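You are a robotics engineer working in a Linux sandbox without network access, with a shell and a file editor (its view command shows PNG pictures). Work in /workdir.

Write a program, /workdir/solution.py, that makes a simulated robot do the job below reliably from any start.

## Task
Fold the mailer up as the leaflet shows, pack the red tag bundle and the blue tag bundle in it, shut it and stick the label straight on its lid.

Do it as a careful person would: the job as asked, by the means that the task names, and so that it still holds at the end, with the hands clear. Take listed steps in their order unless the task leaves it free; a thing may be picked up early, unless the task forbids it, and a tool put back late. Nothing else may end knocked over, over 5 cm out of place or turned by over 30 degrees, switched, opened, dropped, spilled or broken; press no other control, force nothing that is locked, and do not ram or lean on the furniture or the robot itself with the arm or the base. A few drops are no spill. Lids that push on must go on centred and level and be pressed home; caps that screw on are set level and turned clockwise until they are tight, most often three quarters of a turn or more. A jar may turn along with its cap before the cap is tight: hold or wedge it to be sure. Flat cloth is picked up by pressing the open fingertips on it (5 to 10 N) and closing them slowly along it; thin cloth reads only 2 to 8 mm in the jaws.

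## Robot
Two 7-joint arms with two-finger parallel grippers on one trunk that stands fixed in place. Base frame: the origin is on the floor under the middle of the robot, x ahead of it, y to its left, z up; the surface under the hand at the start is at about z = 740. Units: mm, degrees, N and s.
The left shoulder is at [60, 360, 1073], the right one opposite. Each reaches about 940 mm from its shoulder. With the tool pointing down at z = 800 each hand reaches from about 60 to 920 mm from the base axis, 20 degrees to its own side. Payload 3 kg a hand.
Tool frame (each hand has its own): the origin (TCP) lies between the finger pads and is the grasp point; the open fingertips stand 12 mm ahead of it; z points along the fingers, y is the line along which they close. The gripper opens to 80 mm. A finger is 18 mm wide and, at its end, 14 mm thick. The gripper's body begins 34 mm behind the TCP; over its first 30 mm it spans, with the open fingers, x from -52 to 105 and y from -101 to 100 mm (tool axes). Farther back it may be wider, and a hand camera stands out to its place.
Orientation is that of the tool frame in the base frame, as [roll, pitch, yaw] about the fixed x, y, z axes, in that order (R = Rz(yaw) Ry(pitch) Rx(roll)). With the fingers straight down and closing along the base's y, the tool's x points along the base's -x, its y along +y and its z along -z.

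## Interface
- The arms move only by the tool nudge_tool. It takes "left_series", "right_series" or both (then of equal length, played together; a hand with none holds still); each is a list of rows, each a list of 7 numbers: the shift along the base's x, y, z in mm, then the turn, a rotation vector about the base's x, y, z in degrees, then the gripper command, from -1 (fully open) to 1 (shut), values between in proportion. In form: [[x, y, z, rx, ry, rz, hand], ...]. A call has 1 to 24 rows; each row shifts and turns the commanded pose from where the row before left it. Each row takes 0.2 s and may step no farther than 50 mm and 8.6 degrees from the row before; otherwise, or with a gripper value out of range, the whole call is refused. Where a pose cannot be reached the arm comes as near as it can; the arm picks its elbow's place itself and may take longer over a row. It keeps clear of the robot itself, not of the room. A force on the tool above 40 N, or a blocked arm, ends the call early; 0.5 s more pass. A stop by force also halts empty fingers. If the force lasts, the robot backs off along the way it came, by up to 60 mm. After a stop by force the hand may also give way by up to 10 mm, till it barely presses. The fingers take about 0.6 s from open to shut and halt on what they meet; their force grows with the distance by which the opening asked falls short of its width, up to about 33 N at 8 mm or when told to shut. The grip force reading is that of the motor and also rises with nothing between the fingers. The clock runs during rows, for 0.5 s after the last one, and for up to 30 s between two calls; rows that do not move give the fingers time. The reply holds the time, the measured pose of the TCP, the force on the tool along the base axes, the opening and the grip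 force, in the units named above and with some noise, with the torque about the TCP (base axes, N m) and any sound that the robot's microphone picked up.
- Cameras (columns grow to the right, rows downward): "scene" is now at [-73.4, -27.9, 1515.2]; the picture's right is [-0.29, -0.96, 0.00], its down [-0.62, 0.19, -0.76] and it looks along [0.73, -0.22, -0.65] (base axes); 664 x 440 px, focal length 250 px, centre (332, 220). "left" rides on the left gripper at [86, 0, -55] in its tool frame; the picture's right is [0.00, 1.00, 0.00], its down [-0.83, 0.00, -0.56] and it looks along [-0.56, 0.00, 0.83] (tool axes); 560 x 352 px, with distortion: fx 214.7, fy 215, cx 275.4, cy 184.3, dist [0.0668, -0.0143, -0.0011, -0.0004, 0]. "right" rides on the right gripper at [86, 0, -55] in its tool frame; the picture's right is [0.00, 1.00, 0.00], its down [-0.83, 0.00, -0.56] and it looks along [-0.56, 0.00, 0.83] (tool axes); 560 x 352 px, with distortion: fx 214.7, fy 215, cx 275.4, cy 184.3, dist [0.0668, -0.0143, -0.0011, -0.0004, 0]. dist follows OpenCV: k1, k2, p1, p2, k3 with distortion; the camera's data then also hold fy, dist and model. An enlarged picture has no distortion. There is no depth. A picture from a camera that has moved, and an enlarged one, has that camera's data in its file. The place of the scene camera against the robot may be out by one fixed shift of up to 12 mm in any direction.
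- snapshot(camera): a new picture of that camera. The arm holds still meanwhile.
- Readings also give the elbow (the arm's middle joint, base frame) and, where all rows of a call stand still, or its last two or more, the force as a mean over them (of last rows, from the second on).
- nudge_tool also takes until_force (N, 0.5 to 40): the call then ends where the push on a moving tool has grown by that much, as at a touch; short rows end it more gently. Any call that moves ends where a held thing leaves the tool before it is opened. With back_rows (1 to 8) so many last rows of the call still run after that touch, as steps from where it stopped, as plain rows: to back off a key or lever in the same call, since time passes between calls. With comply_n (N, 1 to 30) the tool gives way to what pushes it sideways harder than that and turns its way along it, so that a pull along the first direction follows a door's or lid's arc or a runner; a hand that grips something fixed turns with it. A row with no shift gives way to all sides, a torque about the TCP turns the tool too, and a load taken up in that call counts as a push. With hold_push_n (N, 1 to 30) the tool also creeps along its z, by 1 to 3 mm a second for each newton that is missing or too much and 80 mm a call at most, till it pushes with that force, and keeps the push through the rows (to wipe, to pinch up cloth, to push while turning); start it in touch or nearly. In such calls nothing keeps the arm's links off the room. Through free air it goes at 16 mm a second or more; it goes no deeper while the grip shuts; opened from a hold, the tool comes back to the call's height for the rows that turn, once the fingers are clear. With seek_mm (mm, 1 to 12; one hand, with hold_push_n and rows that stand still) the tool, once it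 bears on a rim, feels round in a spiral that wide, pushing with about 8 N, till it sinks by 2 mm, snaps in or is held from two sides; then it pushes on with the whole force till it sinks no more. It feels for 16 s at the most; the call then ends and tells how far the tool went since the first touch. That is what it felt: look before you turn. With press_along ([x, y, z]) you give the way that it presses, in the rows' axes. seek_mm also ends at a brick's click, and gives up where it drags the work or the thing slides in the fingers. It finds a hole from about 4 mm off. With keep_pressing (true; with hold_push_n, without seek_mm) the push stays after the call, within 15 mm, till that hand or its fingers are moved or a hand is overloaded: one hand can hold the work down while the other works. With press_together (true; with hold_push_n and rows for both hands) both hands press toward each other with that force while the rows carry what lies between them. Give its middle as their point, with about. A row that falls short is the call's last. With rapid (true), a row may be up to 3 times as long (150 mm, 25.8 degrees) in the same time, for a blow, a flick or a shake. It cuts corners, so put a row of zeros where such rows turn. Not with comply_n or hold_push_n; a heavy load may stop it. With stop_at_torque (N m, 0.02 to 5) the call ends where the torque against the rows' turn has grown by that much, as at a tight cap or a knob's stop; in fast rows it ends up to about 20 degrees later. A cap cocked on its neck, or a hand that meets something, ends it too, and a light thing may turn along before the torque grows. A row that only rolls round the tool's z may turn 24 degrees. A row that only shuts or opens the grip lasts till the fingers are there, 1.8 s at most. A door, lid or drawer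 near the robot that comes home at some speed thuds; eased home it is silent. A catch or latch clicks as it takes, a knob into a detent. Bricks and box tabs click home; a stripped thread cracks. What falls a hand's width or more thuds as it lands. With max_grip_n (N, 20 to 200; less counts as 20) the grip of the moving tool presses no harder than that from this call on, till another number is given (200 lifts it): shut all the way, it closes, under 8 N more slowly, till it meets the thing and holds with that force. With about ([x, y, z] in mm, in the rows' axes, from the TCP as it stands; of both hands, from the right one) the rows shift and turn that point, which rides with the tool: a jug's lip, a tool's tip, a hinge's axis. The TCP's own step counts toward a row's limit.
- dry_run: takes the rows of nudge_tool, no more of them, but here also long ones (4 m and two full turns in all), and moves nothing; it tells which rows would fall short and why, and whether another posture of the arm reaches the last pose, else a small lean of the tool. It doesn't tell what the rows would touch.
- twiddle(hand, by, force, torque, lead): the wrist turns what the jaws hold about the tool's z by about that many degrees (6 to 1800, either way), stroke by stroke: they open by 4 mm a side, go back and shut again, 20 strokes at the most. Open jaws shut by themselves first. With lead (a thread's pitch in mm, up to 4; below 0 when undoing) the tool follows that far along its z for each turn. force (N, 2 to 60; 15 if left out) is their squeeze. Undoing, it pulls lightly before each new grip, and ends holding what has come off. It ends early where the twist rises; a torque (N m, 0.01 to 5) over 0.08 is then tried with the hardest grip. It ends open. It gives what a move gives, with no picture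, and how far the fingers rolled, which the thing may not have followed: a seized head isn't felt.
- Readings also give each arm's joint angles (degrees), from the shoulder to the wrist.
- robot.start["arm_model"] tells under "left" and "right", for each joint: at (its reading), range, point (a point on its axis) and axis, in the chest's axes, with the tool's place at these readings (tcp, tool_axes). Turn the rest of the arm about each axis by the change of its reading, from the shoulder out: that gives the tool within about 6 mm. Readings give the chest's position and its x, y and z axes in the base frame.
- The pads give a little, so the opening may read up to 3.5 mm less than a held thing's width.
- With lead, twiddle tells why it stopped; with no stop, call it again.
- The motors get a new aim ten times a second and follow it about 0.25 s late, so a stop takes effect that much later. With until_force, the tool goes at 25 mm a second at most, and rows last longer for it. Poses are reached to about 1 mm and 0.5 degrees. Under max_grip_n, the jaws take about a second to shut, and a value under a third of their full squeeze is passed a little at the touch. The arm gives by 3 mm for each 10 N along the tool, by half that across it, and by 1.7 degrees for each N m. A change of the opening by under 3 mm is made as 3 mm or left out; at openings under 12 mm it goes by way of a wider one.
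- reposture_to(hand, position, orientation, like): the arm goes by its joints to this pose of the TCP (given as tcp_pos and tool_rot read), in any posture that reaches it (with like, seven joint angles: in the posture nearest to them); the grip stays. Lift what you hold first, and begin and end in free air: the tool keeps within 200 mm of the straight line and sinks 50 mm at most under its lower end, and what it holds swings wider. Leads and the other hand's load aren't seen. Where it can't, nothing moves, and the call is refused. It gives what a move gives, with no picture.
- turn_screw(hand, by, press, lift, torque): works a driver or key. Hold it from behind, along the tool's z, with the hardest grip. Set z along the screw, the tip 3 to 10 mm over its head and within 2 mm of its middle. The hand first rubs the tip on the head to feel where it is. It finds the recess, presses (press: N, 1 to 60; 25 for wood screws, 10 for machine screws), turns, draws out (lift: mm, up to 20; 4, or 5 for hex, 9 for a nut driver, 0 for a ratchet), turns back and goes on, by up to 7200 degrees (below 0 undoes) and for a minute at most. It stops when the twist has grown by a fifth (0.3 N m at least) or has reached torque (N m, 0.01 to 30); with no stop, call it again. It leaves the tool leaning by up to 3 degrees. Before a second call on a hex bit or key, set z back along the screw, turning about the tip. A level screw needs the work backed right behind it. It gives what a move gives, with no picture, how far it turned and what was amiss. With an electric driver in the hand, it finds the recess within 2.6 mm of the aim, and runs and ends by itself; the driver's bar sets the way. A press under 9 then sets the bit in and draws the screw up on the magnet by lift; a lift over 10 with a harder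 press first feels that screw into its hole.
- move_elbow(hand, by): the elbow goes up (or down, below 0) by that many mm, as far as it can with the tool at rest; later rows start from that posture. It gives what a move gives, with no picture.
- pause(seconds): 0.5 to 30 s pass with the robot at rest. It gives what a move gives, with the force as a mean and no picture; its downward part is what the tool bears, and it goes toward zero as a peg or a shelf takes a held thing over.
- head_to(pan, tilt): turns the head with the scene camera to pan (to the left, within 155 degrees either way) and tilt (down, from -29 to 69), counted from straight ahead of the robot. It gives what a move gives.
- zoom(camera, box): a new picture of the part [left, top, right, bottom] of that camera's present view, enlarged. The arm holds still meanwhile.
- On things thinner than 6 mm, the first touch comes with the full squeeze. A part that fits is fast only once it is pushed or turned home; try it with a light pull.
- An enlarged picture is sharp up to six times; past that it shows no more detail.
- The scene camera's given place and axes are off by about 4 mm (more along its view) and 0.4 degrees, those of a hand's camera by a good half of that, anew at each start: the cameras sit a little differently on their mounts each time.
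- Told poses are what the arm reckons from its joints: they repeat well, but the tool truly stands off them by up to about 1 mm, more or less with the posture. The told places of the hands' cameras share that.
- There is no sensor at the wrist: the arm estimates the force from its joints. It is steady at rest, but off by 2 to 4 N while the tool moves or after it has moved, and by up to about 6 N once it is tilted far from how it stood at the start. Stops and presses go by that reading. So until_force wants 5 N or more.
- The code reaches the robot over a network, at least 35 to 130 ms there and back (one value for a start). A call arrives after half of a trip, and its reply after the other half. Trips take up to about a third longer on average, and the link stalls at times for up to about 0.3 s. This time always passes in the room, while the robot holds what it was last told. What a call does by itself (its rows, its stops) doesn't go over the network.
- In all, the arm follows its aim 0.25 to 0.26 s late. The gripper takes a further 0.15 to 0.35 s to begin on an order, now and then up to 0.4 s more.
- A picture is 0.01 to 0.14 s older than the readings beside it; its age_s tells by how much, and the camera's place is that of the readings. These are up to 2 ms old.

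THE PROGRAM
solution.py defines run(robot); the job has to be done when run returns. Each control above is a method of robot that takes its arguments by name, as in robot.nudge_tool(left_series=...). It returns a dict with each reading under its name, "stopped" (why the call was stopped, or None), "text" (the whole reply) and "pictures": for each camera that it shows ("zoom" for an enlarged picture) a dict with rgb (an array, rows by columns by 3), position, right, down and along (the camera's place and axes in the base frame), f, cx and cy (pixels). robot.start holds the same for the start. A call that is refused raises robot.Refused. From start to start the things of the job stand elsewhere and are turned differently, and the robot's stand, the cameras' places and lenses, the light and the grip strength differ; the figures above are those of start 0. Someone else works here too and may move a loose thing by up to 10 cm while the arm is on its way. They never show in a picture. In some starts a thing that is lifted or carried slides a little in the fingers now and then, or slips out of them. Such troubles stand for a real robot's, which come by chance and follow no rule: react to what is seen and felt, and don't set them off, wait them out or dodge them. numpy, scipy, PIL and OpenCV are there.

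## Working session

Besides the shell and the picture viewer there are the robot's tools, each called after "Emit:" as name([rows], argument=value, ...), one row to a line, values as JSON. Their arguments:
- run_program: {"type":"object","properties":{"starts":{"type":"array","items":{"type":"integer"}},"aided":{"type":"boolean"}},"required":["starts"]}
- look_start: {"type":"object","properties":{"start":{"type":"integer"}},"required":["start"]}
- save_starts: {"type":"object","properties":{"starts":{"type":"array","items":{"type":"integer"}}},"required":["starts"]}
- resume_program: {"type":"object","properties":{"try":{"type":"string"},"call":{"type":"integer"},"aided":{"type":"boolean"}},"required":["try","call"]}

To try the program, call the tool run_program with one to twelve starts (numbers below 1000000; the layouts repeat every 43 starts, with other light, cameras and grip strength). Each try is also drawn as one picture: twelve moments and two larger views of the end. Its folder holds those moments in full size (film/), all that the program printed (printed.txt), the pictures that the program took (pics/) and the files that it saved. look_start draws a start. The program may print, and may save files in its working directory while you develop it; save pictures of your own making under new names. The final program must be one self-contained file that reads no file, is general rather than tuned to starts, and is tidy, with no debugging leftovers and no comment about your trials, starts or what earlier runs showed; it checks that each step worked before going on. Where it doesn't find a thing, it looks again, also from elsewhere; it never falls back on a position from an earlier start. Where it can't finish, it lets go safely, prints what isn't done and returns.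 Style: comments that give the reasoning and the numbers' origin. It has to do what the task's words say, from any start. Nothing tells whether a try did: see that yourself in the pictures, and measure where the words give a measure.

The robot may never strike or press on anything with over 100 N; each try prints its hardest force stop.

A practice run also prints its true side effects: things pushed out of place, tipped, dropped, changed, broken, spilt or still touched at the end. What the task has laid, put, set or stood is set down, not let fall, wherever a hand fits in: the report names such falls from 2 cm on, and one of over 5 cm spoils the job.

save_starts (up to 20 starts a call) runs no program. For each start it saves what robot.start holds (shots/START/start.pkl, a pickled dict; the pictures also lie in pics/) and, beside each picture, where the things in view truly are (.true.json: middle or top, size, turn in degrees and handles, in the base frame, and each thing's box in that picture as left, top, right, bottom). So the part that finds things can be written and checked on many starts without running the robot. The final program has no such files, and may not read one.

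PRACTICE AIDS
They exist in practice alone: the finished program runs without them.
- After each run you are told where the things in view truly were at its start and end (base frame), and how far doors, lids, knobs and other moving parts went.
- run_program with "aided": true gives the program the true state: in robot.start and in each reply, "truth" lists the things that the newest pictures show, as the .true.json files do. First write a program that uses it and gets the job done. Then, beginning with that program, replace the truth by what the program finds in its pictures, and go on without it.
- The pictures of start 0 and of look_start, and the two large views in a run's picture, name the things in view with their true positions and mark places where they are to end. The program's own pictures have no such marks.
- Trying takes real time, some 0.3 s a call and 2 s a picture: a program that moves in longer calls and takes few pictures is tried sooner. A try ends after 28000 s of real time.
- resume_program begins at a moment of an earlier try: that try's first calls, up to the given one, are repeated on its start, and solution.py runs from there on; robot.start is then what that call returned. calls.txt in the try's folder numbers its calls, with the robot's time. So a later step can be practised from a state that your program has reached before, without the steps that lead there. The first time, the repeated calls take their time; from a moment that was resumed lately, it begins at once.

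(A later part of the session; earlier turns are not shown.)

```bash
cd /workdir; cat src/d_robot.py
```

```text
# ------------------------------------------------------------------ moving

HANDS = ('left', 'right')
TIP = 12.4          # fingertips ahead of the TCP
PALM = 34.0         # the gripper's body behind the TCP
FINGER = 14.0       # a fingertip's thickness
SHOULDER = {'left': np.array([60, 360, 1073.]), 'right': np.array([60, -360, 1073.])}


class Pose:
    """Place of the TCP, the tool's axes as columns, and the opening in mm."""

    def __init__(self, place, axes, opening):
        self.place, self.axes, self.opening = np.asarray(place, float), axes, opening

    def shifted(self, shift):
        return Pose(self.place + shift, self.axes, self.opening)

    def raised(self, height):
        return self.shifted(Z * height)

    def backed(self, distance):
        return self.shifted(-self.axes[:, 2] * distance)

    def opened(self, opening):
        return Pose(self.place, self.axes, opening)

    def turned(self, point, axis, deg):
        rotation = turn(axis, deg)
        return Pose(point + rotation @ (self.place - point), rotation @ self.axes, self.opening)


def tool_axes(pointing, camera):
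    """The fingers point along `pointing`, and the hand's camera stands out toward `camera`."""
    z = pointing / np.linalg.norm(pointing)
    x = camera - z * (camera @ z)
    x /= np.linalg.norm(x)
    return np.column_stack([x, np.cross(z, x), z])


def downward(camera, toward=X, lean=0.0):
    """Tool axes pointing down, with the wrist leaning by `lean` degrees `toward` a level direction."""
    return turn(np.cross(Z, toward), lean) @ tool_axes(-Z, camera)


def stretch(hand, pose):
    """Shoulder to wrist, from the arm model: the wrist is 207 behind the TCP and 88 aside; 719 is full stretch."""
    wrist = pose.backed(207).place - SHOULDER[hand]
    along = wrist @ pose.axes[:, 2]
    return np.hypot(along, np.sqrt(wrist @ wrist - along ** 2) - 88)


class Section:
    """An upright plane across a crease, in which a hand folds: u runs along `way`, h up from `origin`.

    The jaws close in that plane. `roll` leans the wrist toward +u, `pitch` toward the camera's side.
    """

    def __init__(self, origin, way, camera):
        self.origin, self.way, self.camera = origin, way, camera

    def pose(self, u, h, roll, opening, across=0.0, ahead=0.0, pitch=0.0):
        """The point of the tool `across` toward +u and `ahead` of the TCP comes to (u, h)."""
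        rolled = turn(np.cross(Z, self.way), roll)
        place = self.origin + self.way * u + Z * h - rolled @ (self.way * across - Z * ahead)
        return Pose(place, rolled @ downward(self.camera, self.camera, pitch), opening)

    def arc(self, radius, fold, *rest, **options):
        """The same for a point on a flap that lay toward -u and is folded up by `fold`."""
        return self.pose(-radius * cos(fold), HALF_CARD + radius * sin(fold), *rest, **options)


class Arms:
    """The robot's controls, with poses in place of rows."""

    def __init__(self, robot):
        self.robot, self.reply, self.heard = robot, robot.start, ''
        self.aim = {hand: self.pose(hand) for hand in HANDS}
        self.model = robot.start.get('arm_model')
        self.mounts = {camera: np.zeros(6) for camera in (*HANDS, 'scene')}

    def pose(self, hand):
        axes = Rotation.from_euler('xyz', self.reply[hand + '_tool_rot'], degrees=True).as_matrix()
        return Pose(self.reply[hand + '_tcp_pos'], axes, self.opening(hand))

    def opening(self, hand):
        return self.reply[hand + '_gripper_width']

    def force(self, hand):
        return np.array(self.reply[hand + '_wrist_force'])

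    def sync(self, *hands):
        """Rows count from the robot's own aim, which drifts from ours; at rest in free air it is the pose."""
        for hand in hands:
            self.aim[hand] = self.pose(hand).opened(self.aim[hand].opening)

    def call(self, control, **arguments):
        self.reply = getattr(self.robot, control)(**arguments)
        self.heard += ''.join(line for line in self.reply['text'].splitlines() if 'heard' in line)
        return self.reply

    def split(self, ways, step, swing):
        """For each hand, its aim and the poses from there on, all hands in step."""
        series = {hand: [self.aim[hand]] for hand in ways}
        for k in range(max(map(len, ways.values()))):
            legs = {hand: (series[hand][-1], way[min(k, len(way) - 1)]) for hand, way in ways.items()}
            count = max(1, *(math.ceil(max(np.linalg.norm(row[:3]) / step, np.linalg.norm(row[3:6]) / swing) - 1e-6)
                             for row in (self.row(*leg) for leg in legs.values())))
            for hand, (a, b) in legs.items():
                row = np.array(self.row(a, b))
                series[hand] += [Pose(a.place + row[:3] * t,
                                      Rotation.from_rotvec(np.radians(row[3:6]) * t).as_matrix() @ a.axes, b.opening)
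                                 for t in np.arange(1, count + 1) / count]
        return series

    @staticmethod
    def row(a, b):
        rotation = np.degrees(Rotation.from_matrix(b.axes @ a.axes.T).as_rotvec())
        return [*map(float, b.place - a.place), *map(float, rotation), float(np.clip(1 - b.opening / 40, -1, 1))]

    def move(self, left=None, right=None, step=40.0, swing=8.0, **options):
        """Take one hand or both through a pose or a list of poses; `step` and `swing` limit each 0.2 s."""
        ways = {hand: way if isinstance(way, list) else [way]
                for hand, way in zip(HANDS, (left, right)) if way is not None}
        jolts = 0
        for _ in range(8):
            series = self.split(ways, step, swing)
            for first in range(0, len(series[next(iter(ways))]) - 1, 24):
                part = {hand: poses[first:first + 25] for hand, poses in series.items()}
                reply = self.call('nudge_tool', **options, **{
                    hand + '_series': list(map(self.row, poses, poses[1:])) for hand, poses in part.items()})
                self.aim.update({hand: poses[-1] for hand, poses in part.items()})
                if reply['stopped'] or 'out of reach' in reply['text']:
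                    break
            else:
                return
            # A stop takes the press off a hand that holds the work down, so that hand has to press anew.
            pressing = {hand: [self.aim[hand]] for hand in HANDS if hand not in ways
                        and np.linalg.norm(self.aim[hand].place - self.pose(hand).place) > 2.5}
            self.sync(*HANDS)
            # A flap that slides off both fingers counts as a lost load, and card that catches for a moment as
            # an overload. Neither harms, so go on from the nearest row; the steps check their grips themselves.
            jolts += 'left the tool' not in reply['text']
            if jolts > 2 or not reply['stopped']:
                raise Trouble(f"the {' and '.join(ways)} hand stopped: {reply['stopped'] or 'out of reach'}")
            done = np.argmin(sum(np.linalg.norm([self.row(self.pose(hand), pose.opened(40)) for pose in poses], axis=1)
                                 for hand, poses in part.items()))
            ways = {hand: poses[first + done:] + poses[-1:] for hand, poses in series.items()} | pressing
        raise Trouble('the moves kept ending early')

    def go(self, hand, way, **options):
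        self.move(**{hand: way}, **options)

    def grip(self, hand, opening, rows=4, **options):
        """Set the opening in place; the fingers take up to 0.6 s and start 0.15 to 0.75 s late."""
        self.go(hand, [self.aim[hand].opened(opening)] * rows, **options)

    def settle(self, hand, pose, **options):
        """Come to a pose in free air within a millimetre."""
        self.go(hand, [pose] * 2, **options)
        self.sync(hand)

    def swing_to(self, hand, pose, *postures):
        """Go by the joints, in the first of these postures (seven angles) that the robot accepts."""
        orientation = Rotation.from_matrix(pose.axes).as_euler('xyz', degrees=True)
        for like in postures:
            try:
                reply = self.call('reposture_to', hand=hand, position=pose.place.tolist(),
                                  orientation=orientation.tolist(), like=list(map(float, like)))
            except self.robot.Refused as refusal:
                why = refusal
                continue
            self.sync(hand)
            if reply['stopped']:
                raise Trouble(f"the {hand} arm stopped: {reply['stopped']}")
            return
        raise Trouble(f'the {hand} arm cannot get there: {why}')

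    def roomy_posture(self, hand, pose):
        """Joint angles for the pose that keep all joints off their ends and the elbow in."""
        model = self.model[hand]
        low, high = np.array(model['range']).T

        def misses(angles):
            tool = Pose(model['tcp'], np.transpose(model['tool_axes']), 0)
            for point, axis, angle in reversed(list(zip(model['point'], model['axis'], angles - model['at']))):
                tool = tool.turned(np.array(point), axis, angle)
            elbow = Pose(model['point'][3], np.eye(3), 0)
            for k in (2, 1, 0):
                elbow = elbow.turned(np.array(model['point'][k]), model['axis'][k], angles[k] - model['at'][k])
            # With the sixth joint near 0 the wrist has to spin for the least move.
            # A wall may stand 570 mm to the side, and the elbow takes up 115 mm.
            return np.r_[self.row(tool.shifted(self.reply['chest position']), pose)[:6],
                         15 / (np.r_[np.minimum(angles - low, high - angles), abs(angles[5])] + 3),
                         max(abs(elbow.place[1]) - 420, 0) / 15]

        fits = [optimize.least_squares(misses, (-q3, 15, q3, 140, q5, 45, 85), bounds=(low, high), max_nfev=40)
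                for q3 in (-40, 30) for q5 in (-140, 0, 130)]
        return min(fits, key=lambda fit: fit.cost).x

    def wait(self, seconds):
        self.call('pause', seconds=seconds)

    def look(self, camera):
        return View(self.robot.snapshot(camera=camera)['pictures'][camera], self.mounts[camera])

    def zoom(self, view, centre, radius):
        """The scene camera's picture of that much round a point; `view` is a whole one from that camera."""
        middle = view.project(centre)
        half = min(radius * view.data['f'] / np.linalg.norm(centre - view.data['position']), view.width / 2 - 1)
        half = half * np.array([1, view.height / view.width])
        middle = np.clip(middle, half, (view.width - 1, view.height - 1) - half)
        box = [int(v) for v in (*(middle - half), *(middle + half))]
        return View(self.robot.zoom(camera='scene', box=box)['pictures']['zoom'])
```

```bash
cd /workdir; sed -n 1,310p src/e_job.py
```

```text
# ------------------------------------------------------------------ the job

REST = {'left': (470, 470), 'right': (470, -370)}
# Joint angles that lead reposture_to into the wanted posture. The arms are mirror images, so one
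# set serves both. They come from the arm model, chosen to keep the joints off their limits.
AT_REST = (-12, -10, 0, 140, 0, 50, -12)
AT_TUCK = (21, 15, 2, 124, 38, 26, -82)
AT_ANCHOR = (-5, 46, 29, 105, 35, 40, -119)
AT_LABEL = (0, 20, 45, 130, -95, 62, 42)
SIDE = {'right': 1, 'left': -1}
OTHER = {'right': 'left', 'left': 'right'}
GRIP_X = 50.0       # the front wall and the tuck flap are pinched this far from the middle
BUNDLE_GRIP = 20    # N; the lightest grip that the robot offers


class Bench:
    """What is known about the table, and the ways to find out."""

    def __init__(self, robot):
        self.arms = Arms(robot)
        self.box, self.folds, self.bundles = None, {}, {}
        self.edge = self.leaflet = self.label = self.whole_view = None

    def rest(self, hand, height=290):
        self.arms.swing_to(hand, Pose((*REST[hand], TABLE + height), downward(-X), 80), AT_REST)

    def overview(self):
        """The work area from the head; hands that are 460 mm up hide none of it."""
        for hand in HANDS:
            self.rest(hand, 460)
        if self.whole_view is None:
            self.arms.call('head_to', pan=0, tilt=48)
            self.whole_view = self.arms.look('scene')
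        return self.arms.zoom(self.whole_view, np.array([580, -40, TABLE]), 680)

    def hand_views(self):
        """Pictures from both hands that cover the work area between them."""
        for hand, y, camera in (('left', 330, Y), ('right', -330, -Y), ('left', 330, -X), ('right', -330, -X)):
            self.rest(hand)
            self.arms.go(hand, Pose((500, y, TABLE + 290), downward(camera), 80))
            view = self.arms.look(hand)
            self.rest(hand)
            yield view

    def seek(self, what, see, view=None):
        """The first thing that `see` finds, from the head or else from the hands."""
        found = see(view or self.overview())
        views = self.hand_views()
        while not found:
            view = next(views, None)
            if view is None:
                raise Trouble(f'the {what} is nowhere to be seen')
            found = see(view)
        return found

    def seek_blank(self, view=None):
        self.box = self.seek('flat mailer', lambda v: see_blank(v, self.edge), view).frame

    def seek_bundle(self, colour, view=None):
        # Farther left than the left hand's resting place stand other red and blue things.
        self.bundles[colour] = self.seek(colour + ' bundle', lambda v: next(
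            (frame for frame in see_bundles(v, colour, self.edge) if frame.y < 560), None), view)

    def survey(self):
        view = self.overview()
        self.edge = self.seek("table's edge", see_edge, view)
        self.leaflet = see_leaflet(view, self.edge)
        self.seek_blank(view)
        self.label = self.seek('label', see_label, view)
        for colour in ('red', 'blue'):
            self.seek_bundle(colour, view)
        # The head's camera may be out by 20 mm, a hand's by a quarter of that.
        rough = self.edge
        self.edge = next((x for x in map(see_edge, self.hand_views()) if x and abs(x - rough) < 45), None)
        if self.edge is None:
            raise Trouble("the hands' cameras do not find the table's edge where the head's does")

    def calibrate(self):
        """Find how each hand's camera sits, from the flat blank seen with the hand turned two ways.

        Tells whether the blank lay still meanwhile.
        """
        views = []
        self.rest('right')
        for hand in HANDS:
            for camera in (-SIDE[hand] * Y, -X):
                self.arms.go(hand, [Pose(self.box(0, 40, 170) + 30 * camera, downward(camera), 80)] * 2)
                views.append(self.arms.look(hand))
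            self.rest(hand)
        fit = Fit(views, MAILER, self.box, mounts=('left', 'left', 'right', 'right'))
        if fit.support < 600 or fit.bare > .02:
            return False
        self.box = fit.frame
        self.arms.mounts.update(fit.mounts)
        return True

    def measure(self, hand, **loose):
        """Bring the mailer's place and the named folds up to date from where that hand is."""
        loose = {name.replace('_', ' '): spread for name, spread in loose.items()}
        # A fold that has been worked is known to a few degrees; an untouched one is flat.
        loose = {**{name: 3 for name in self.folds}, **loose}
        folds = {name: self.folds.get(name, 0) for name in loose}
        view = self.arms.look(hand)
        fit = Fit([view], MAILER, self.box, folds, loose, reaches=(24, 12, 6, 3, 2))
        if fit.support < 90 or fit.bare > .03:      # it may have been moved: try from where most card shows, too
            start, _ = search(view, view.card - view.table.astype(float), MAILER, folds, self.box, 130, 40)
            other = Fit([view], MAILER, start, folds, loose, reaches=(24, 12, 6, 3, 2))
            fit = max(fit, other, key=lambda f: f.support * (1 - 5 * f.bare))
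        if fit.support < 40 or fit.bare > .1:
            raise Trouble('the mailer is not as it should be by now')
        self.box, self.folds = fit.frame, fit.folds
        return fit


class Bundles(Bench):
    """Moving the tag bundles."""

    def bundle_grip(self, bundle, offset):
        """The left hand's grip across a bundle, `offset` from its middle toward the camera's end."""
        bearing = np.degrees(np.arctan2(*(bundle.origin - SHOULDER['left'])[1::-1]))
        # The last joint is in the middle of its range with the camera 140 degrees round from the arm.
        camera = heading(bearing + 140 + wrap(bundle.yaw - bearing - 140, 180))
        for lean in (0, 8, 15, 22):     # a far bundle is reached with the wrist leaning back
            axes = downward(camera, camera * np.sign(camera @ -heading(bearing)), lean)
            pose = Pose(bundle(0, 0, 5 + TIP * cos(lean) + 9 * sin(lean)) + camera * offset, axes, 70)
            if max(stretch('left', pose), stretch('left', pose.raised(120))) < 700:
                break
        return pose

    def holds_bundle(self):
        return 32 < self.arms.opening('left') < 46

    def sight_bundle(self, colour, offset, height):
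        """Look at a bundle from that height over its grip; tells whether it lies where it was last seen."""
        last = self.bundles[colour]
        self.arms.settle('left', self.bundle_grip(last, offset).raised(height))
        near = [frame for frame in see_bundles(self.arms.look('left'), colour, self.edge) if frame.gap(last, 0) < 150]
        if near:
            self.bundles[colour] = Frame(near[0].x, near[0].y, last.yaw + wrap(near[0].yaw - last.yaw, 180))
        elif height > 100:
            self.seek_bundle(colour)
        return bool(near) and self.bundles[colour].gap(last, 46) < height / 4

    def take_bundle(self, colour, offset):
        """Pick it up; gives the grip as it would be with the bundle lying at the base's origin."""
        arms = self.arms
        for _ in range(8):
            if not (self.sight_bundle(colour, offset, 120) and self.sight_bundle(colour, offset, 40)):
                continue
            bundle = self.bundles[colour]
            grip = self.bundle_grip(bundle, offset)
            with contextlib.suppress(Trouble):      # a finger that lands on it shows in the opening below
                arms.go('left', [grip.raised(25), grip, grip], step=10)
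                arms.grip('left', 0, 5, max_grip_n=BUNDLE_GRIP)
            if self.holds_bundle():
                own = Frame(bundle.x, bundle.y, bundle.yaw + 180 * (grip.axes[:, 0] @ bundle.way(1, 0) < 0))
                return Pose(own.to_own(grip.place), own.axes.T @ grip.axes, 0)
            self.drop_grip(70)
        raise Trouble(f'the {colour} bundle could not be gripped')

    @staticmethod
    def carrying(grip, frame, height):
        """The hand's pose that has the bundle at that frame, with its underside so high."""
        return Pose(frame.to_base(grip.place) + Z * height, frame.axes @ grip.axes, 0)

    def drop_grip(self, opening):
        self.arms.grip('left', opening)
        self.arms.go('left', self.arms.aim['left'].raised(120), max_grip_n=200)

    def park_bundles(self):
        """Set both bundles down to the left of where the mailer is folded."""
        # Another job's parts lie there, from 108 to 302 mm behind the table's edge. The strip before them
        # serves unless it is too near the shoulder for the elbow; then the strip behind them is within reach.
        if self.edge > 360:
            slots = [Frame(self.edge + 52, y, 90) for y in (490, 380)]
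        else:
            slots = [Frame(self.edge + 365, y, 180) for y in (420, 340)]
        for colour, slot in zip(sorted(self.bundles, key=lambda c: self.bundles[c].gap(slots[0], 0)), slots):
            for _ in range(4):
                grip = self.take_bundle(colour, 0)
                # Low, so that a slip is harmless, but over the other bundle; first to the strip, then along it.
                way = [self.arms.aim['left'].raised(26),
                       self.carrying(grip, Frame(slot.x, min(self.bundles[colour].y, slot.y), slot.yaw), 26),
                       self.carrying(grip, slot, 26)]
                self.arms.go('left', way, step=30)
                if self.holds_bundle():
                    self.arms.go('left', [self.carrying(grip, slot, .5)] * 2, step=6)
                    self.drop_grip(60)
                    self.bundles[colour] = slot
                    break
                self.drop_grip(60)
                self.seek_bundle(colour)
            else:
                raise Trouble(f'the {colour} bundle keeps slipping out')

    def pack(self, colour, x):
        """Lay a bundle on the mailer's floor, lengthwise from front to back, at that x."""
        arms = self.arms
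        # Gripped near its front end, the hand stays clear of the lid.
        grip = self.take_bundle(colour, 30)
        place = lambda x, y: Frame(*self.box(x, y)[:2], self.box.yaw - 90)
        at = lambda x, y, z: self.carrying(grip, place(x, y), z)
        lifted = arms.aim['left'].raised(26)
        arms.go('left', [lifted, lifted.shifted(Y * min(0, 270 - lifted.place[1])),
                         at(-190, -30, 26), at(-150, -70, 80), at(x, -57, 80), at(x, -57, 80)], step=30)
        self.measure('left')
        self.in_hand(colour, place(x, -57), 80)
        arms.go('left', [at(x, -37, 65), at(x, 3, 65), at(x, 3, 22)], step=20)
        arms.go('left', [at(x, 3, 8.5)] * 2, step=5)
        arms.grip('left', 45)
        arms.go('left', [at(x, 3, 62).opened(45)] * 2, max_grip_n=200)
        self.arms.look('left')
        arms.go('left', [at(x, -57, 82).opened(45), at(-150, -77, 110).opened(45)])

    def in_hand(self, colour, frame, z):
        return fit_bundle(self.arms.look('left'), colour, frame, z + BUNDLE_HEIGHT, {'tip': 10, 'z': 3})


def front_pinch(box, fold, opening=0, height=0, tip=0):
    """The right hand's pinch on the front wall; `tip` raises the floor about the back crease."""
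    crease = box(GRIP_X, DEPTH - 2 * DEPTH * cos(tip), height + 2 * DEPTH * sin(tip))
    return Section(crease, box.way(0, 1), box.way(1, 0)).arc(47, fold, fold - 90, opening)


def tuck_pinch(box, hand, fold, opening=0, height=0, back=0, lag=0, pitch=14, x=GRIP_X):
    """A pinch 40 mm up the tuck flap, with the back wall and the lid in one plane at `fold`.

    The flap trails that plane by `lag` degrees; `back` withdraws the hand along the flap.
    """
    s = SIDE[hand]
    section = Section(box(s * x, DEPTH, height), box.way(0, -1), box.way(s, 0))
    u = -(WALL + LID) * cos(fold) - (40 + back) * cos(fold - lag)
    h = (WALL + LID) * sin(fold) + (40 + back) * sin(fold - lag)
    return section.pose(u, h + HALF_CARD, fold - lag - 90, opening, pitch=pitch)


def holder(box, hand, opening=0, height=0):
    """The pinch that holds the lid upright, with the wrist leaning away from the other hand.

    The lid's crease gives by 4 degrees, so the back wall then leans out by 2 or 3: the side walls'
    tops only fit between front and back wall while these do not lean in.
    """
    return tuck_pinch(box, hand, 90.3, opening, height, lag=-1.2, pitch=25)


def ear_pose(box, hand, end, wall, fold, radius, height, opening, across=0, ahead=0, yaw=None, pitch=0):
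    """A tool point (see Section.pose) on an ear, `radius` from its crease and `height` up the wall.

    `end` is 1 for the back wall and -1 for the front one, which stands at `wall` degrees.
    """
    s, yaw = SIDE[hand], fold if yaw is None else yaw
    up = box.way(0, end * cos(wall), sin(wall))
    along = lambda a: box.way(s * cos(a), -end * sin(wall) * sin(a), cos(wall) * sin(a))
    axes = tool_axes(-up * cos(pitch) - along(yaw) * sin(pitch), end * along(yaw))
    point = box(85 * s, DEPTH * end, HALF_CARD) + up * height + along(fold) * radius
    return Pose(point - along(yaw - 90) * across - axes[:, 2] * ahead, axes, opening)


def wall_grip(box, hand, opening=0, height=44):
    return Pose(box(85 * SIDE[hand], -8, height), downward(box.way(0, -1)), opening)


class Folding(Bundles):
    """Folding the blank into an open box.

    A crease keeps about two thirds of what it is bent beyond 14 degrees, so whatever has to
    stand by itself is bent well past its place and then let back.
    """

    def pinches(self, hand, what):
        if not 1.5 < self.arms.opening(hand) < 6:       # the card reads 2.8 mm, empty jaws 0
            raise Trouble(f'the {hand} hand has not got the {what}')

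    def stations(self):
        """Where the mailer lies for the first folds, for its right side and for its left side."""
        # 590 mm out, both arms work round it with room to spare; a forearm passes up to 210 mm behind it.
        x = min(590, self.leaflet - 228)
        # The feeder ends 75 mm left of the label; at the three stations the right hand reaches out that low
        # by 215, 335 and 205 mm.
        clear = self.label.y + 75 + 10
        return (Frame(490 + (self.edge - 285) * .35, max(0, clear + 215), -22),
                Frame(x, max(50, clear + 335), -62), Frame(x, max(-50, clear + 205), -108))

    def slide_blank(self, goal, near, straight):
        """Drag the blank with one fingertip pair of each hand until it is that near to the goal."""
        # Leaning outward keeps the wrists apart; leaning more, the left camera would graze the parts beside it.
        arms, lean = self.arms, {'left': 10, 'right': 16}
        for _ in range(12):
            middle, target = self.box(0, 40), goal(0, 40)     # 105 mm round this point there is card all over
            way, twist = target - middle, wrap(goal.yaw - self.box.yaw)
            if abs(way[0]) < near and abs(way[1]) < 2 * near and abs(twist) < straight:
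                return
            # The card lags the fingers by a tenth of the way and a quarter of the turn.
            length = np.linalg.norm(way)
            way *= 1 + min(.1 * length + 4, 12) / max(length, 4)
            twist = np.clip(1.25 * twist + 8 * np.sign(twist) * (abs(twist) > 4), -70, 70) * (abs(twist) > straight / 2)

            # Where the right hand would meet the feeder, it pulls alone, at the middle.
            alone = np.linalg.norm(middle - 105 * heading(90 - twist / 2) - 55 * Y - self.label(0, 40)) < 205
            twist, aside = (0, {'left': 105 * Y + 10 * Z, 'right': 105 * Y}) if alone else (twist, dict.fromkeys(HANDS, 0))

            def hands(shares, z):
                return {hand: [Pose(middle + way * t - SIDE[hand] * 105 * heading(90 + twist * (t - .5)) + aside[hand] + Z * z,
                                    downward(-SIDE[hand] * Y, -SIDE[hand] * Y, lean[hand]), 0) for t in shares] for hand in HANDS}

            arms.move(**hands([0, 0], 150))
            if self.follow_blank() > 15:        # it has been moved meanwhile
                continue
            arms.move(**hands([0, 0], 23))
            arms.sync(*HANDS)
```

```bash
cd /workdir; sed -n 311,606p src/e_job.py
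```

```text
            arms.move(**hands([0, 0], 14.3), step=3)      # 2.5 mm into the card presses with about 8 N
            with contextlib.suppress(Trouble):      # a stroke that is cut short only leaves more for the next
                arms.move(**hands(steps(0, 1, 8 / (length + 105 * abs(np.radians(twist)) + 1)), 14.3))
            arms.move(**{hand: arms.aim[hand].raised(10) for hand in HANDS}, step=4)
            arms.move(**{hand: [arms.aim[hand].raised(125)] * 2 for hand in HANDS})
            turned = Frame(0, 0, self.box.yaw + .75 * twist)
            middle = (arms.aim['left'].place + arms.aim['right'].place) / 2 - aside['right']
            self.box = Frame(*(middle - .07 * way - turned.way(0, 40))[:2], turned.yaw)
            self.follow_blank()
        raise Trouble('the blank does not slide into place')

    def follow_blank(self):
        """Find the blank under the raised hands; gives how far it lay from where it was thought to."""
        views, guess = [self.arms.look(hand) for hand in HANDS], self.box
        start, _ = search(views[0], views[0].card - views[0].table.astype(float), MAILER, {}, guess, 120, 40)
        fit = Fit(views, MAILER, start)
        if fit.support > 140 and fit.bare < .04:
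            self.box = fit.frame
        else:
            self.seek_blank()
        return self.box.gap(guess)

    def bring_to_edge(self):
        """A flat card cannot be pinched off the table, so slide its front wall out over the edge."""
        # It sweeps a circle of 240 mm radius when it turns, so it is turned where the table is clear.
        clear = Frame(min(max(self.edge + 130, 470), self.leaflet - 255), 40, self.box.yaw)
        if abs(wrap(self.box.yaw + 90)) > 25:
            self.slide_blank(Frame(*clear(0, -40)[:2], clear.yaw), 40, 180)
            self.slide_blank(Frame(clear.x - 40, clear.y, -90), 60, 30)
        # 35 mm of overhang suits the finger. Nearer than 256 mm the hand would meet the robot's base plate,
        # and farther out than 380 mm the wrist has no room.
        self.slide_blank(Frame(np.clip(self.edge - 35, 256, 380) + 111, 94, -90), 7, 7)

    def hook_front(self):
        """Hook the front wall up from below and pinch it; tells whether the blank was still in place for that."""
        arms, box = self.arms, self.box
        section = Section(box(GRIP_X, DEPTH), box.way(0, 1), box.way(1, 0))
        hook = lambda fold, out=0: section.arc(165 + out, fold, np.interp(fold, (0, 9), (-21, -27)), 56, -28, TIP - 15)
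        hold = lambda z, y=88: Pose(box(-48, y, z), downward(box.way(0, -1), box.way(0, 1), 35), 80)
        arms.swing_to('left', hold(200, 140), (-22, 56, 50, 105, -25, 72, 30))
        arms.swing_to('right', hook(-1, 15).raised(170), (15, 40, 40, 133, -105, 40, 52))
        arms.move(left=[hold(45)] * 2, right=[hook(-1, 15).raised(45)] * 2)
        check = Fit([arms.look(hand) for hand in HANDS], MAILER, box)
        if check.support < 25 or check.bare > .05 or check.frame.gap(box) > 12:
            arms.move(**{hand: arms.aim[hand].raised(130) for hand in HANDS})
            return False
        arms.move(left=[hold(26)] * 2, right=[hook(-1, 15)] * 2, step=20)
        arms.sync(*HANDS)
        arms.move(left=[hold(13)] * 2, right=[hook(-1)] * 2, step=6)
        # With the back wall held down, floor and front wall rise as one, till the jaws can close on them.
        arms.go('right', [hook(fold) for fold in steps(-1, 58, 3)])
        arms.go('right', [front_pinch(box, 63, 20, tip=56)] + [front_pinch(box, 63, tip=56)] * 4)
        self.pinches('right', 'front wall')
        arms.wait(3)
        arms.go('right', [front_pinch(box, 63, tip=tip) for tip in steps(56, 30, 5)])
        arms.go('left', [hold(40, 98), hold(200, 140)])
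        self.rest('left')
        return True

    def get_hold(self):
        for _ in range(4):
            self.bring_to_edge()
            if self.calibrate() and self.hook_front():
                return
            self.seek_blank()
        raise Trouble("the blank does not stay at the table's edge")

    def front_wall(self):
        """Crease the pinched front wall and take the blank by it to the first station."""
        arms, box = self.arms, self.box
        # Set the floor down on the table; the last 3 degrees slowly, as a pinched crease is stiff.
        box = Frame(max(box.x, self.edge + 110), box.y, box.yaw)
        arms.go('right', [front_pinch(box, 70, tip=tip) for tip in (30, *steps(30, 3, 5), *steps(3, 0, .75))], step=15)
        arms.go('right', [front_pinch(box, fold) for fold in (*steps(70, 126, 5), *steps(126, 80, 6))])
        self.box, self.folds = self.stations()[0], {'front': 80, 'back': 25, 'lid': 0, 'tuck': 0}
        arms.go('right', [front_pinch(box.toward(self.box, t), 80, height=1) for t in steps(0, 1, .08)], step=20)
        self.pinches('right', 'front wall')

    def take_lid(self):
        """The first fold has left the back wall and the lid some 25 degrees up: pinch the tuck flap there."""
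        arms = self.arms
        arms.swing_to('left', tuck_pinch(self.box, 'left', 24, back=60, lag=-15).raised(120), (10, 40, 0, 110, 60, 90, -60))
        arms.grip('left', 80)
        self.measure('left', back=8)
        at = lambda *rest, **options: tuck_pinch(self.box, 'left', 24, *rest, lag=-10, **options)
        arms.go('left', [at(80, back=60), at(80)])
        arms.grip('left', 0)
        self.pinches('left', 'tuck flap')

    def crease_front(self):
        """The hand cannot roll far enough with the wall pinched, so one fingertip lays it nearly flat."""
        arms, box = self.arms, self.box

        def push(fold, x=-20):
            u, h = -42 * cos(fold) - HALF_CARD * sin(fold), 42 * sin(fold) + HALF_CARD * (1 - cos(fold))
            return Section(box(x, -DEPTH), box.way(0, 1), box.way(1, 0)).pose(u, h, 0, 30, -15, TIP)

        arms.go('right', [front_pinch(box, 75)] + [front_pinch(box, 75, 30)] * 3 + [push(62, GRIP_X), push(62)])
        arms.go('right', [push(fold) for fold in (*steps(62, 125, 6), *steps(125, 152, 3))])
        for fold in (158, 164, 170):    # from 140 degrees on the ears bear on the side flaps and give slowly
            arms.go('right', [push(fold - 3), push(fold)])
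            arms.wait(2)
        arms.go('right', [push(fold) for fold in steps(170, 72, 7)] + [front_pinch(box, 86, 30)])
        arms.grip('right', 0)
        self.pinches('right', 'front wall')
        self.folds.update({'front': 87, 'right front ear': -30, 'left front ear': -30})

    def back_wall(self):
        """Raise the back wall by the tuck flap, on the way to the second station, and crease it there."""
        arms, start, goal = self.arms, self.box, self.stations()[1]
        arms.go('left', [tuck_pinch(start, 'left', fold, height=-1, lag=np.interp(fold, (24, 36), (-10, 0)))
                         for fold in steps(24, 55, 4)])
        way = [(Frame(*start.toward(goal, t * t).origin[:2], start.toward(goal, t).yaw), 55 + 35 * t)
               for t in steps(0, 1, .07)]
        arms.move(left=[tuck_pinch(box, 'left', fold) for box, fold in way],
                  right=[front_pinch(box, 86, height=1) for box, _ in way], step=20)
        self.pinches('left', 'tuck flap')
        arms.wait(2)
        # Ease the crease's spring off, or it would tip the box backward once the front is free.
        arms.go('left', [tuck_pinch(goal, 'left', 83, height=-1), tuck_pinch(goal, 'left', 76, height=-2, lag=-7)])
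        self.box, self.folds['back'] = goal, 76
        arms.go('right', [front_pinch(goal, 86)] + [front_pinch(goal, 86, 40)] * 3 + [front_pinch(goal, 86, 40).backed(45)])
        arms.go('right', [self.over_flap('right', 150)] * 2)
        self.measure('right', right_front_ear=20, left_front_ear=20)
        arms.settle('right', self.over_flap('right', 24))
        arms.go('right', [self.over_flap('right', 12)] * 2, step=4)
        x = -self.box.to_own(arms.pose('left').place)[0]
        at = lambda fold, opening=0: tuck_pinch(self.box, 'left', fold, opening, x=x,
                                                lag=np.interp(fold, (76, 90, 100, 149), (-7, 0, 0, 14)))
        arms.go('left', [at(fold) for fold in steps(76, 149, 5)])
        arms.wait(4)
        arms.go('left', [at(fold) for fold in steps(149, 90, 5)] + [at(90, 30)] * 3 + [holder(self.box, 'left', 30)])
        arms.go('left', [holder(self.box, 'left')] * 4 + [holder(self.box, 'left', height=-1)])
        self.pinches('left', 'tuck flap')
        self.folds['back'] = 90
        arms.go('right', self.over_flap('right', 30))

    def over_flap(self, hand, height):
        """Over the end of that side's flat flap, looking at the box; at 12 mm the fingertips hold it down."""
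        s = SIDE[hand]
        return Pose(self.box(180 * s, 0, height), downward(self.box.way(s, 0)), 56)

    def inspect_side(self, hand, **loose):
        self.arms.go(hand, [self.over_flap(hand, 150)] * 2)
        return self.measure(hand, **loose)

    def ears(self, hand):
        """Turn that side's two ears in; the other hand holds the lid."""
        arms, s = self.arms, SIDE[hand]
        self.inspect_side(hand)
        box = self.box

        def push(fold):
            # The outer finger pushes the back ear. The pitch keeps the hand off the lid and its wing.
            by = lambda folds, values: np.interp(fold, folds, values)
            opening = by((0, 20, 60, 90, 130), (80, 62, 72, 72, 28))
            return ear_pose(box, hand, 1, 88, fold, by((0, 90, 130), (42, 43, 42)), by((0, 20, 45), (24, 32, 36)), opening,
                            opening / 2 - by((90, 130), (HALF_CARD, 7)), 8, np.clip(fold, 0, 90),
                            by((0, 20, 45, 60, 90, 130), (34, 37, 27, 20, 19, 22)))

        outside = push(-18).shifted(box.way(60 * s, 0, 45))
        arms.swing_to(hand, outside.raised(120), (10, 45, 20, 110, -30, 70, -40))
        arms.go(hand, outside)
        arms.settle(hand, push(-18))
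        arms.go(hand, [push(fold) for fold in steps(-18, 128, 6)])
        arms.wait(4)
        arms.go(hand, [push(fold) for fold in steps(128, 70, 10)] + [push(70).shifted(box.way(10 * s, -30, 90))])
        pinch = lambda fold, opening=0, height=38: ear_pose(box, hand, -1, 90, fold, 35, height, opening)
        arms.go(hand, [pinch(0, 76, 120), pinch(0, 76)])
        arms.grip(hand, 0)
        self.pinches(hand, 'front ear')

        def sweep(fold, height=38):
            # Beyond square, the outer finger's front corner pushes on alone. An ear that stuck out over
            # the side flap would be lifted by it, and would tip the front wall outward.
            corner = ear_pose(box, hand, -1, 90, fold, np.interp(fold, (90, 120), (26, 38)), height, 24, 12 - HALF_CARD, yaw=90)
            return corner.shifted(box.way(0, 9 - HALF_CARD * cos(fold)))

        arms.go(hand, [pinch(fold) for fold in steps(0, 90, 7)] + [pinch(90, 8), sweep(90), sweep(90)])
        arms.go(hand, [sweep(fold) for fold in steps(90, 152, 6)])
        arms.wait(3)
        arms.go(hand, [sweep(fold) for fold in steps(152, 78, 8)] + [sweep(78, 110)])
        self.folds.update({hand + ' back ear': 75, hand + ' front ear': 88})
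        self.inspect_side(hand, **{hand + ' back ear': 15, hand + ' front ear': 15})

    def raise_side(self, hand):
        """Get a finger under that side's flap, while the other hand tips the box, and crease it upward."""
        arms, box, s, other = self.arms, self.box, SIDE[hand], OTHER[hand]
        section = Section(box(WIDTH * s, 0), box.way(-s, 0), box.way(0, -1))
        # Rolled by 35 degrees, the lower finger reaches 24 mm in under an edge that is 30 mm up.
        hook = lambda x: section.pose(WIDTH - x, 30, -35, 76, -38, TIP - 24)
        held = arms.aim[other]
        tipped = lambda deg: held.raised(.5).turned(box(-211 * s, 0), box.way(0, -s), deg)

        def lift(fold):
            opening = np.interp(fold, (25, 50), (76, 24))
            return section.arc(120, fold, -35, opening, -opening / 2, TIP - 24, pitch=np.interp(fold, (30, 70), (0, 10)))

        arms.swing_to(hand, hook(234).raised(170), (5, 40, 10, 110, -10, 50, -10))
        arms.move(**{hand: hook(234), other: tipped(6.5)})
        arms.go(hand, [hook(205)] * 2, step=8)
        arms.move(**{hand: [lift(fold) for fold in np.linspace(16, 24, 6)],
                     other: [tipped(deg) for deg in steps(6.5, 0, 1.5)] + [held]})
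        arms.go(hand, [lift(fold) for fold in steps(24, 82, 4)])
        arms.wait(3)
        arms.go(hand, [lift(fold) for fold in steps(82, 42, 8)] + [lift(38).opened(50), lift(38).opened(50).backed(40)])
        self.folds[hand + ' outer'] = 42
        arms.go(hand, [self.over_flap(hand, 170).shifted(box.way(30 * s, 0))] * 2)
        self.measure(hand, **{hand + ' outer': 15})
        self.pinches(other, 'tuck flap')

    def roll_side(self, hand):
        """Stand the flap up, roll its inner wall over the ears and press its tabs into the floor."""
        arms, box, s = self.arms, self.box, SIDE[hand]
        section = Section(box(WIDTH * s, -8), box.way(-s, 0), box.way(0, -1))
        back = 25 + FINGER      # the inner finger's back does the pushing

        def push(fold, out=0):
            # The jaws open only on the way up, which keeps the low side of the hand in from the feeder.
            u = -104 * cos(fold) - HALF_CARD * sin(fold) - np.interp(fold, (35, 75), (14, 0)) - out
            opening = np.interp(fold, (42, 70), (14, 50))
            return section.pose(u, HALF_CARD + 104 * sin(fold), -30, opening, opening / 2 + FINGER, TIP, pitch=8)

        def over(fold):
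            radius = np.interp(fold, (0, 90), (47, 58))
            return section.pose(radius * sin(fold) - HALF_CARD * cos(fold), RIM + radius * cos(fold) + HALF_CARD * sin(fold),
                                np.interp(fold, (0, 80), (-30, 0)), 50, back, TIP, pitch=np.interp(fold, (40, 90), (8, 4)))

        # The outer finger's face stands at u while the inner one sweeps the inner wall down.
        astride = lambda u, z, opening: section.pose(u, z, 0, opening, -opening / 2, TIP, pitch=4)
        # Here z is the height of the palm, which meets the wall's top at 61 mm and presses with 20 N at 48.
        home = lambda z, opening: section.pose(3.5, z, 0, opening, ahead=-PALM)
        arms.go(hand, push(38, 16).raised(70))
        arms.settle(hand, push(38, 16))
        arms.go(hand, [push(fold) for fold in steps(34, 90, 5)] + [over(fold) for fold in steps(0, 90, 7)])
        arms.go(hand, [astride(-5, 42, 50), astride(-3, 42, 50), astride(-3, 24, 50)], step=4)
        arms.go(hand, [astride(-2, 20, 38)] * 2 + [astride(-2, 18, 26)] * 3)
        if arms.opening(hand) > 30:
            raise Trouble(f'the {hand} inner wall does not go down')
        # The slots leave the tabs 1.4 mm of play, and under a load the tabs do not slide. So the jaws shut to
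        # centre the wall, set the tabs over the slots with an opening near 11 mm, and only then does the palm press.
        arms.heard = ''
        for opening in (11, 10.4, 11.6, 9.8, 0, 11, 12.2, 10.4):
            arms.go(hand, [home(63, 0)] * 4 + [home(63, 15)] * 3 + [home(63, opening)] * 5)
            arms.go(hand, [home(z, opening) for z in (60, 57, 55, 53, 51, 50, 50)]
                    + [home(z, 14) for z in (50, 50, 50, 49.5, 49, 48, 48, 53, 58, 63)])
            if arms.heard.count('click') >= 2:
                break
        else:
            raise Trouble(f"the {hand} wall's tabs do not click into the floor")
        arms.go(hand, [home(66, 24)] * 3 + [wall_grip(box, hand, 24)])
        self.folds.update({f'{hand} {name}': 90 for name in ('outer', 'top', 'inner', 'front ear', 'back ear')})

    def leave_tuck(self, hand):
        held = self.arms.aim[hand].opened(40)
        self.arms.go(hand, [held] * 3 + [held.backed(50), held.backed(50).shifted(self.box.way(150 * SIDE[hand], 0, 20))])

    def take_tuck(self, hand):
        arms, at = self.arms, holder(self.box, hand, 60, 1)
        arms.swing_to(hand, at.backed(50).shifted(self.box.way(60 * SIDE[hand], 0, 10)), AT_TUCK)
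        arms.go(hand, [at.backed(50), at] + [at.opened(0)] * 4 + [holder(self.box, hand, height=-1)])
        self.pinches(hand, 'tuck flap')

    def change_sides(self):
        """Take the box by its finished wall to the third station, where the hands swap their roles."""
        arms, start = self.arms, self.box
        arms.go('right', [wall_grip(start, 'right')] * 4)
        self.leave_tuck('left')
        self.box = self.stations()[2]
        arms.go('right', [wall_grip(start.toward(self.box, t), 'right') for t in steps(0, 1, .1)])
        arms.go('right', [wall_grip(self.box, 'right', 30)] * 3 + [wall_grip(self.box, 'right', 30, 90)])
        self.inspect_side('right')
        self.take_tuck('right')

    def wing(self, hand):
        """Turn that side's wing in, with the hand pointing at it from the side; the other hand holds the lid."""
        arms, box, s = self.arms, self.box, SIDE[hand]

        def push(fold, opening, radius=47):
            # The front finger's tip rolls on the wing's outer face: with its back up to 90 degrees, then its pad.
            across, radius = (opening / 2 + FINGER, radius) if fold <= 90 else (opening / 2, radius - FINGER)
            x = 77 + radius * cos(fold) + HALF_CARD * sin(fold) + 9 * sin(25)
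            y = 52.5 - radius * sin(fold) + HALF_CARD * cos(fold)
            return Pose(box(s * x, y + across, 120), tool_axes(box.way(-s * cos(25), 0, -sin(25)), Z), opening).backed(TIP)

        beyond = lambda fold: push(fold, np.interp(fold, (90, 125, 156), (48, 34, 16)))
        outside = push(-15, 20, 45).shifted(box.way(45 * s, 0))
        arms.swing_to(hand, outside.raised(30), (5, 45, -10, 100, 80, 70, -20))
        arms.go(hand, outside)
        arms.settle(hand, push(-15, 20, 45))
        arms.go(hand, [push(fold, np.interp(fold, (0, 70), (20, 48)), np.interp(fold, (0, 90), (43, 47)))
                       for fold in steps(-15, 90, 8)] + [beyond(fold) for fold in steps(90, 156, 8)])
        arms.wait(2)
        arms.go(hand, [beyond(fold) for fold in steps(156, 91, 10)]
                + [beyond(91).shifted(box.way(x * s, 0, z)) for x, z in ((60, 0), (90, 190))])
        self.folds[hand + ' wing'] = 90
```

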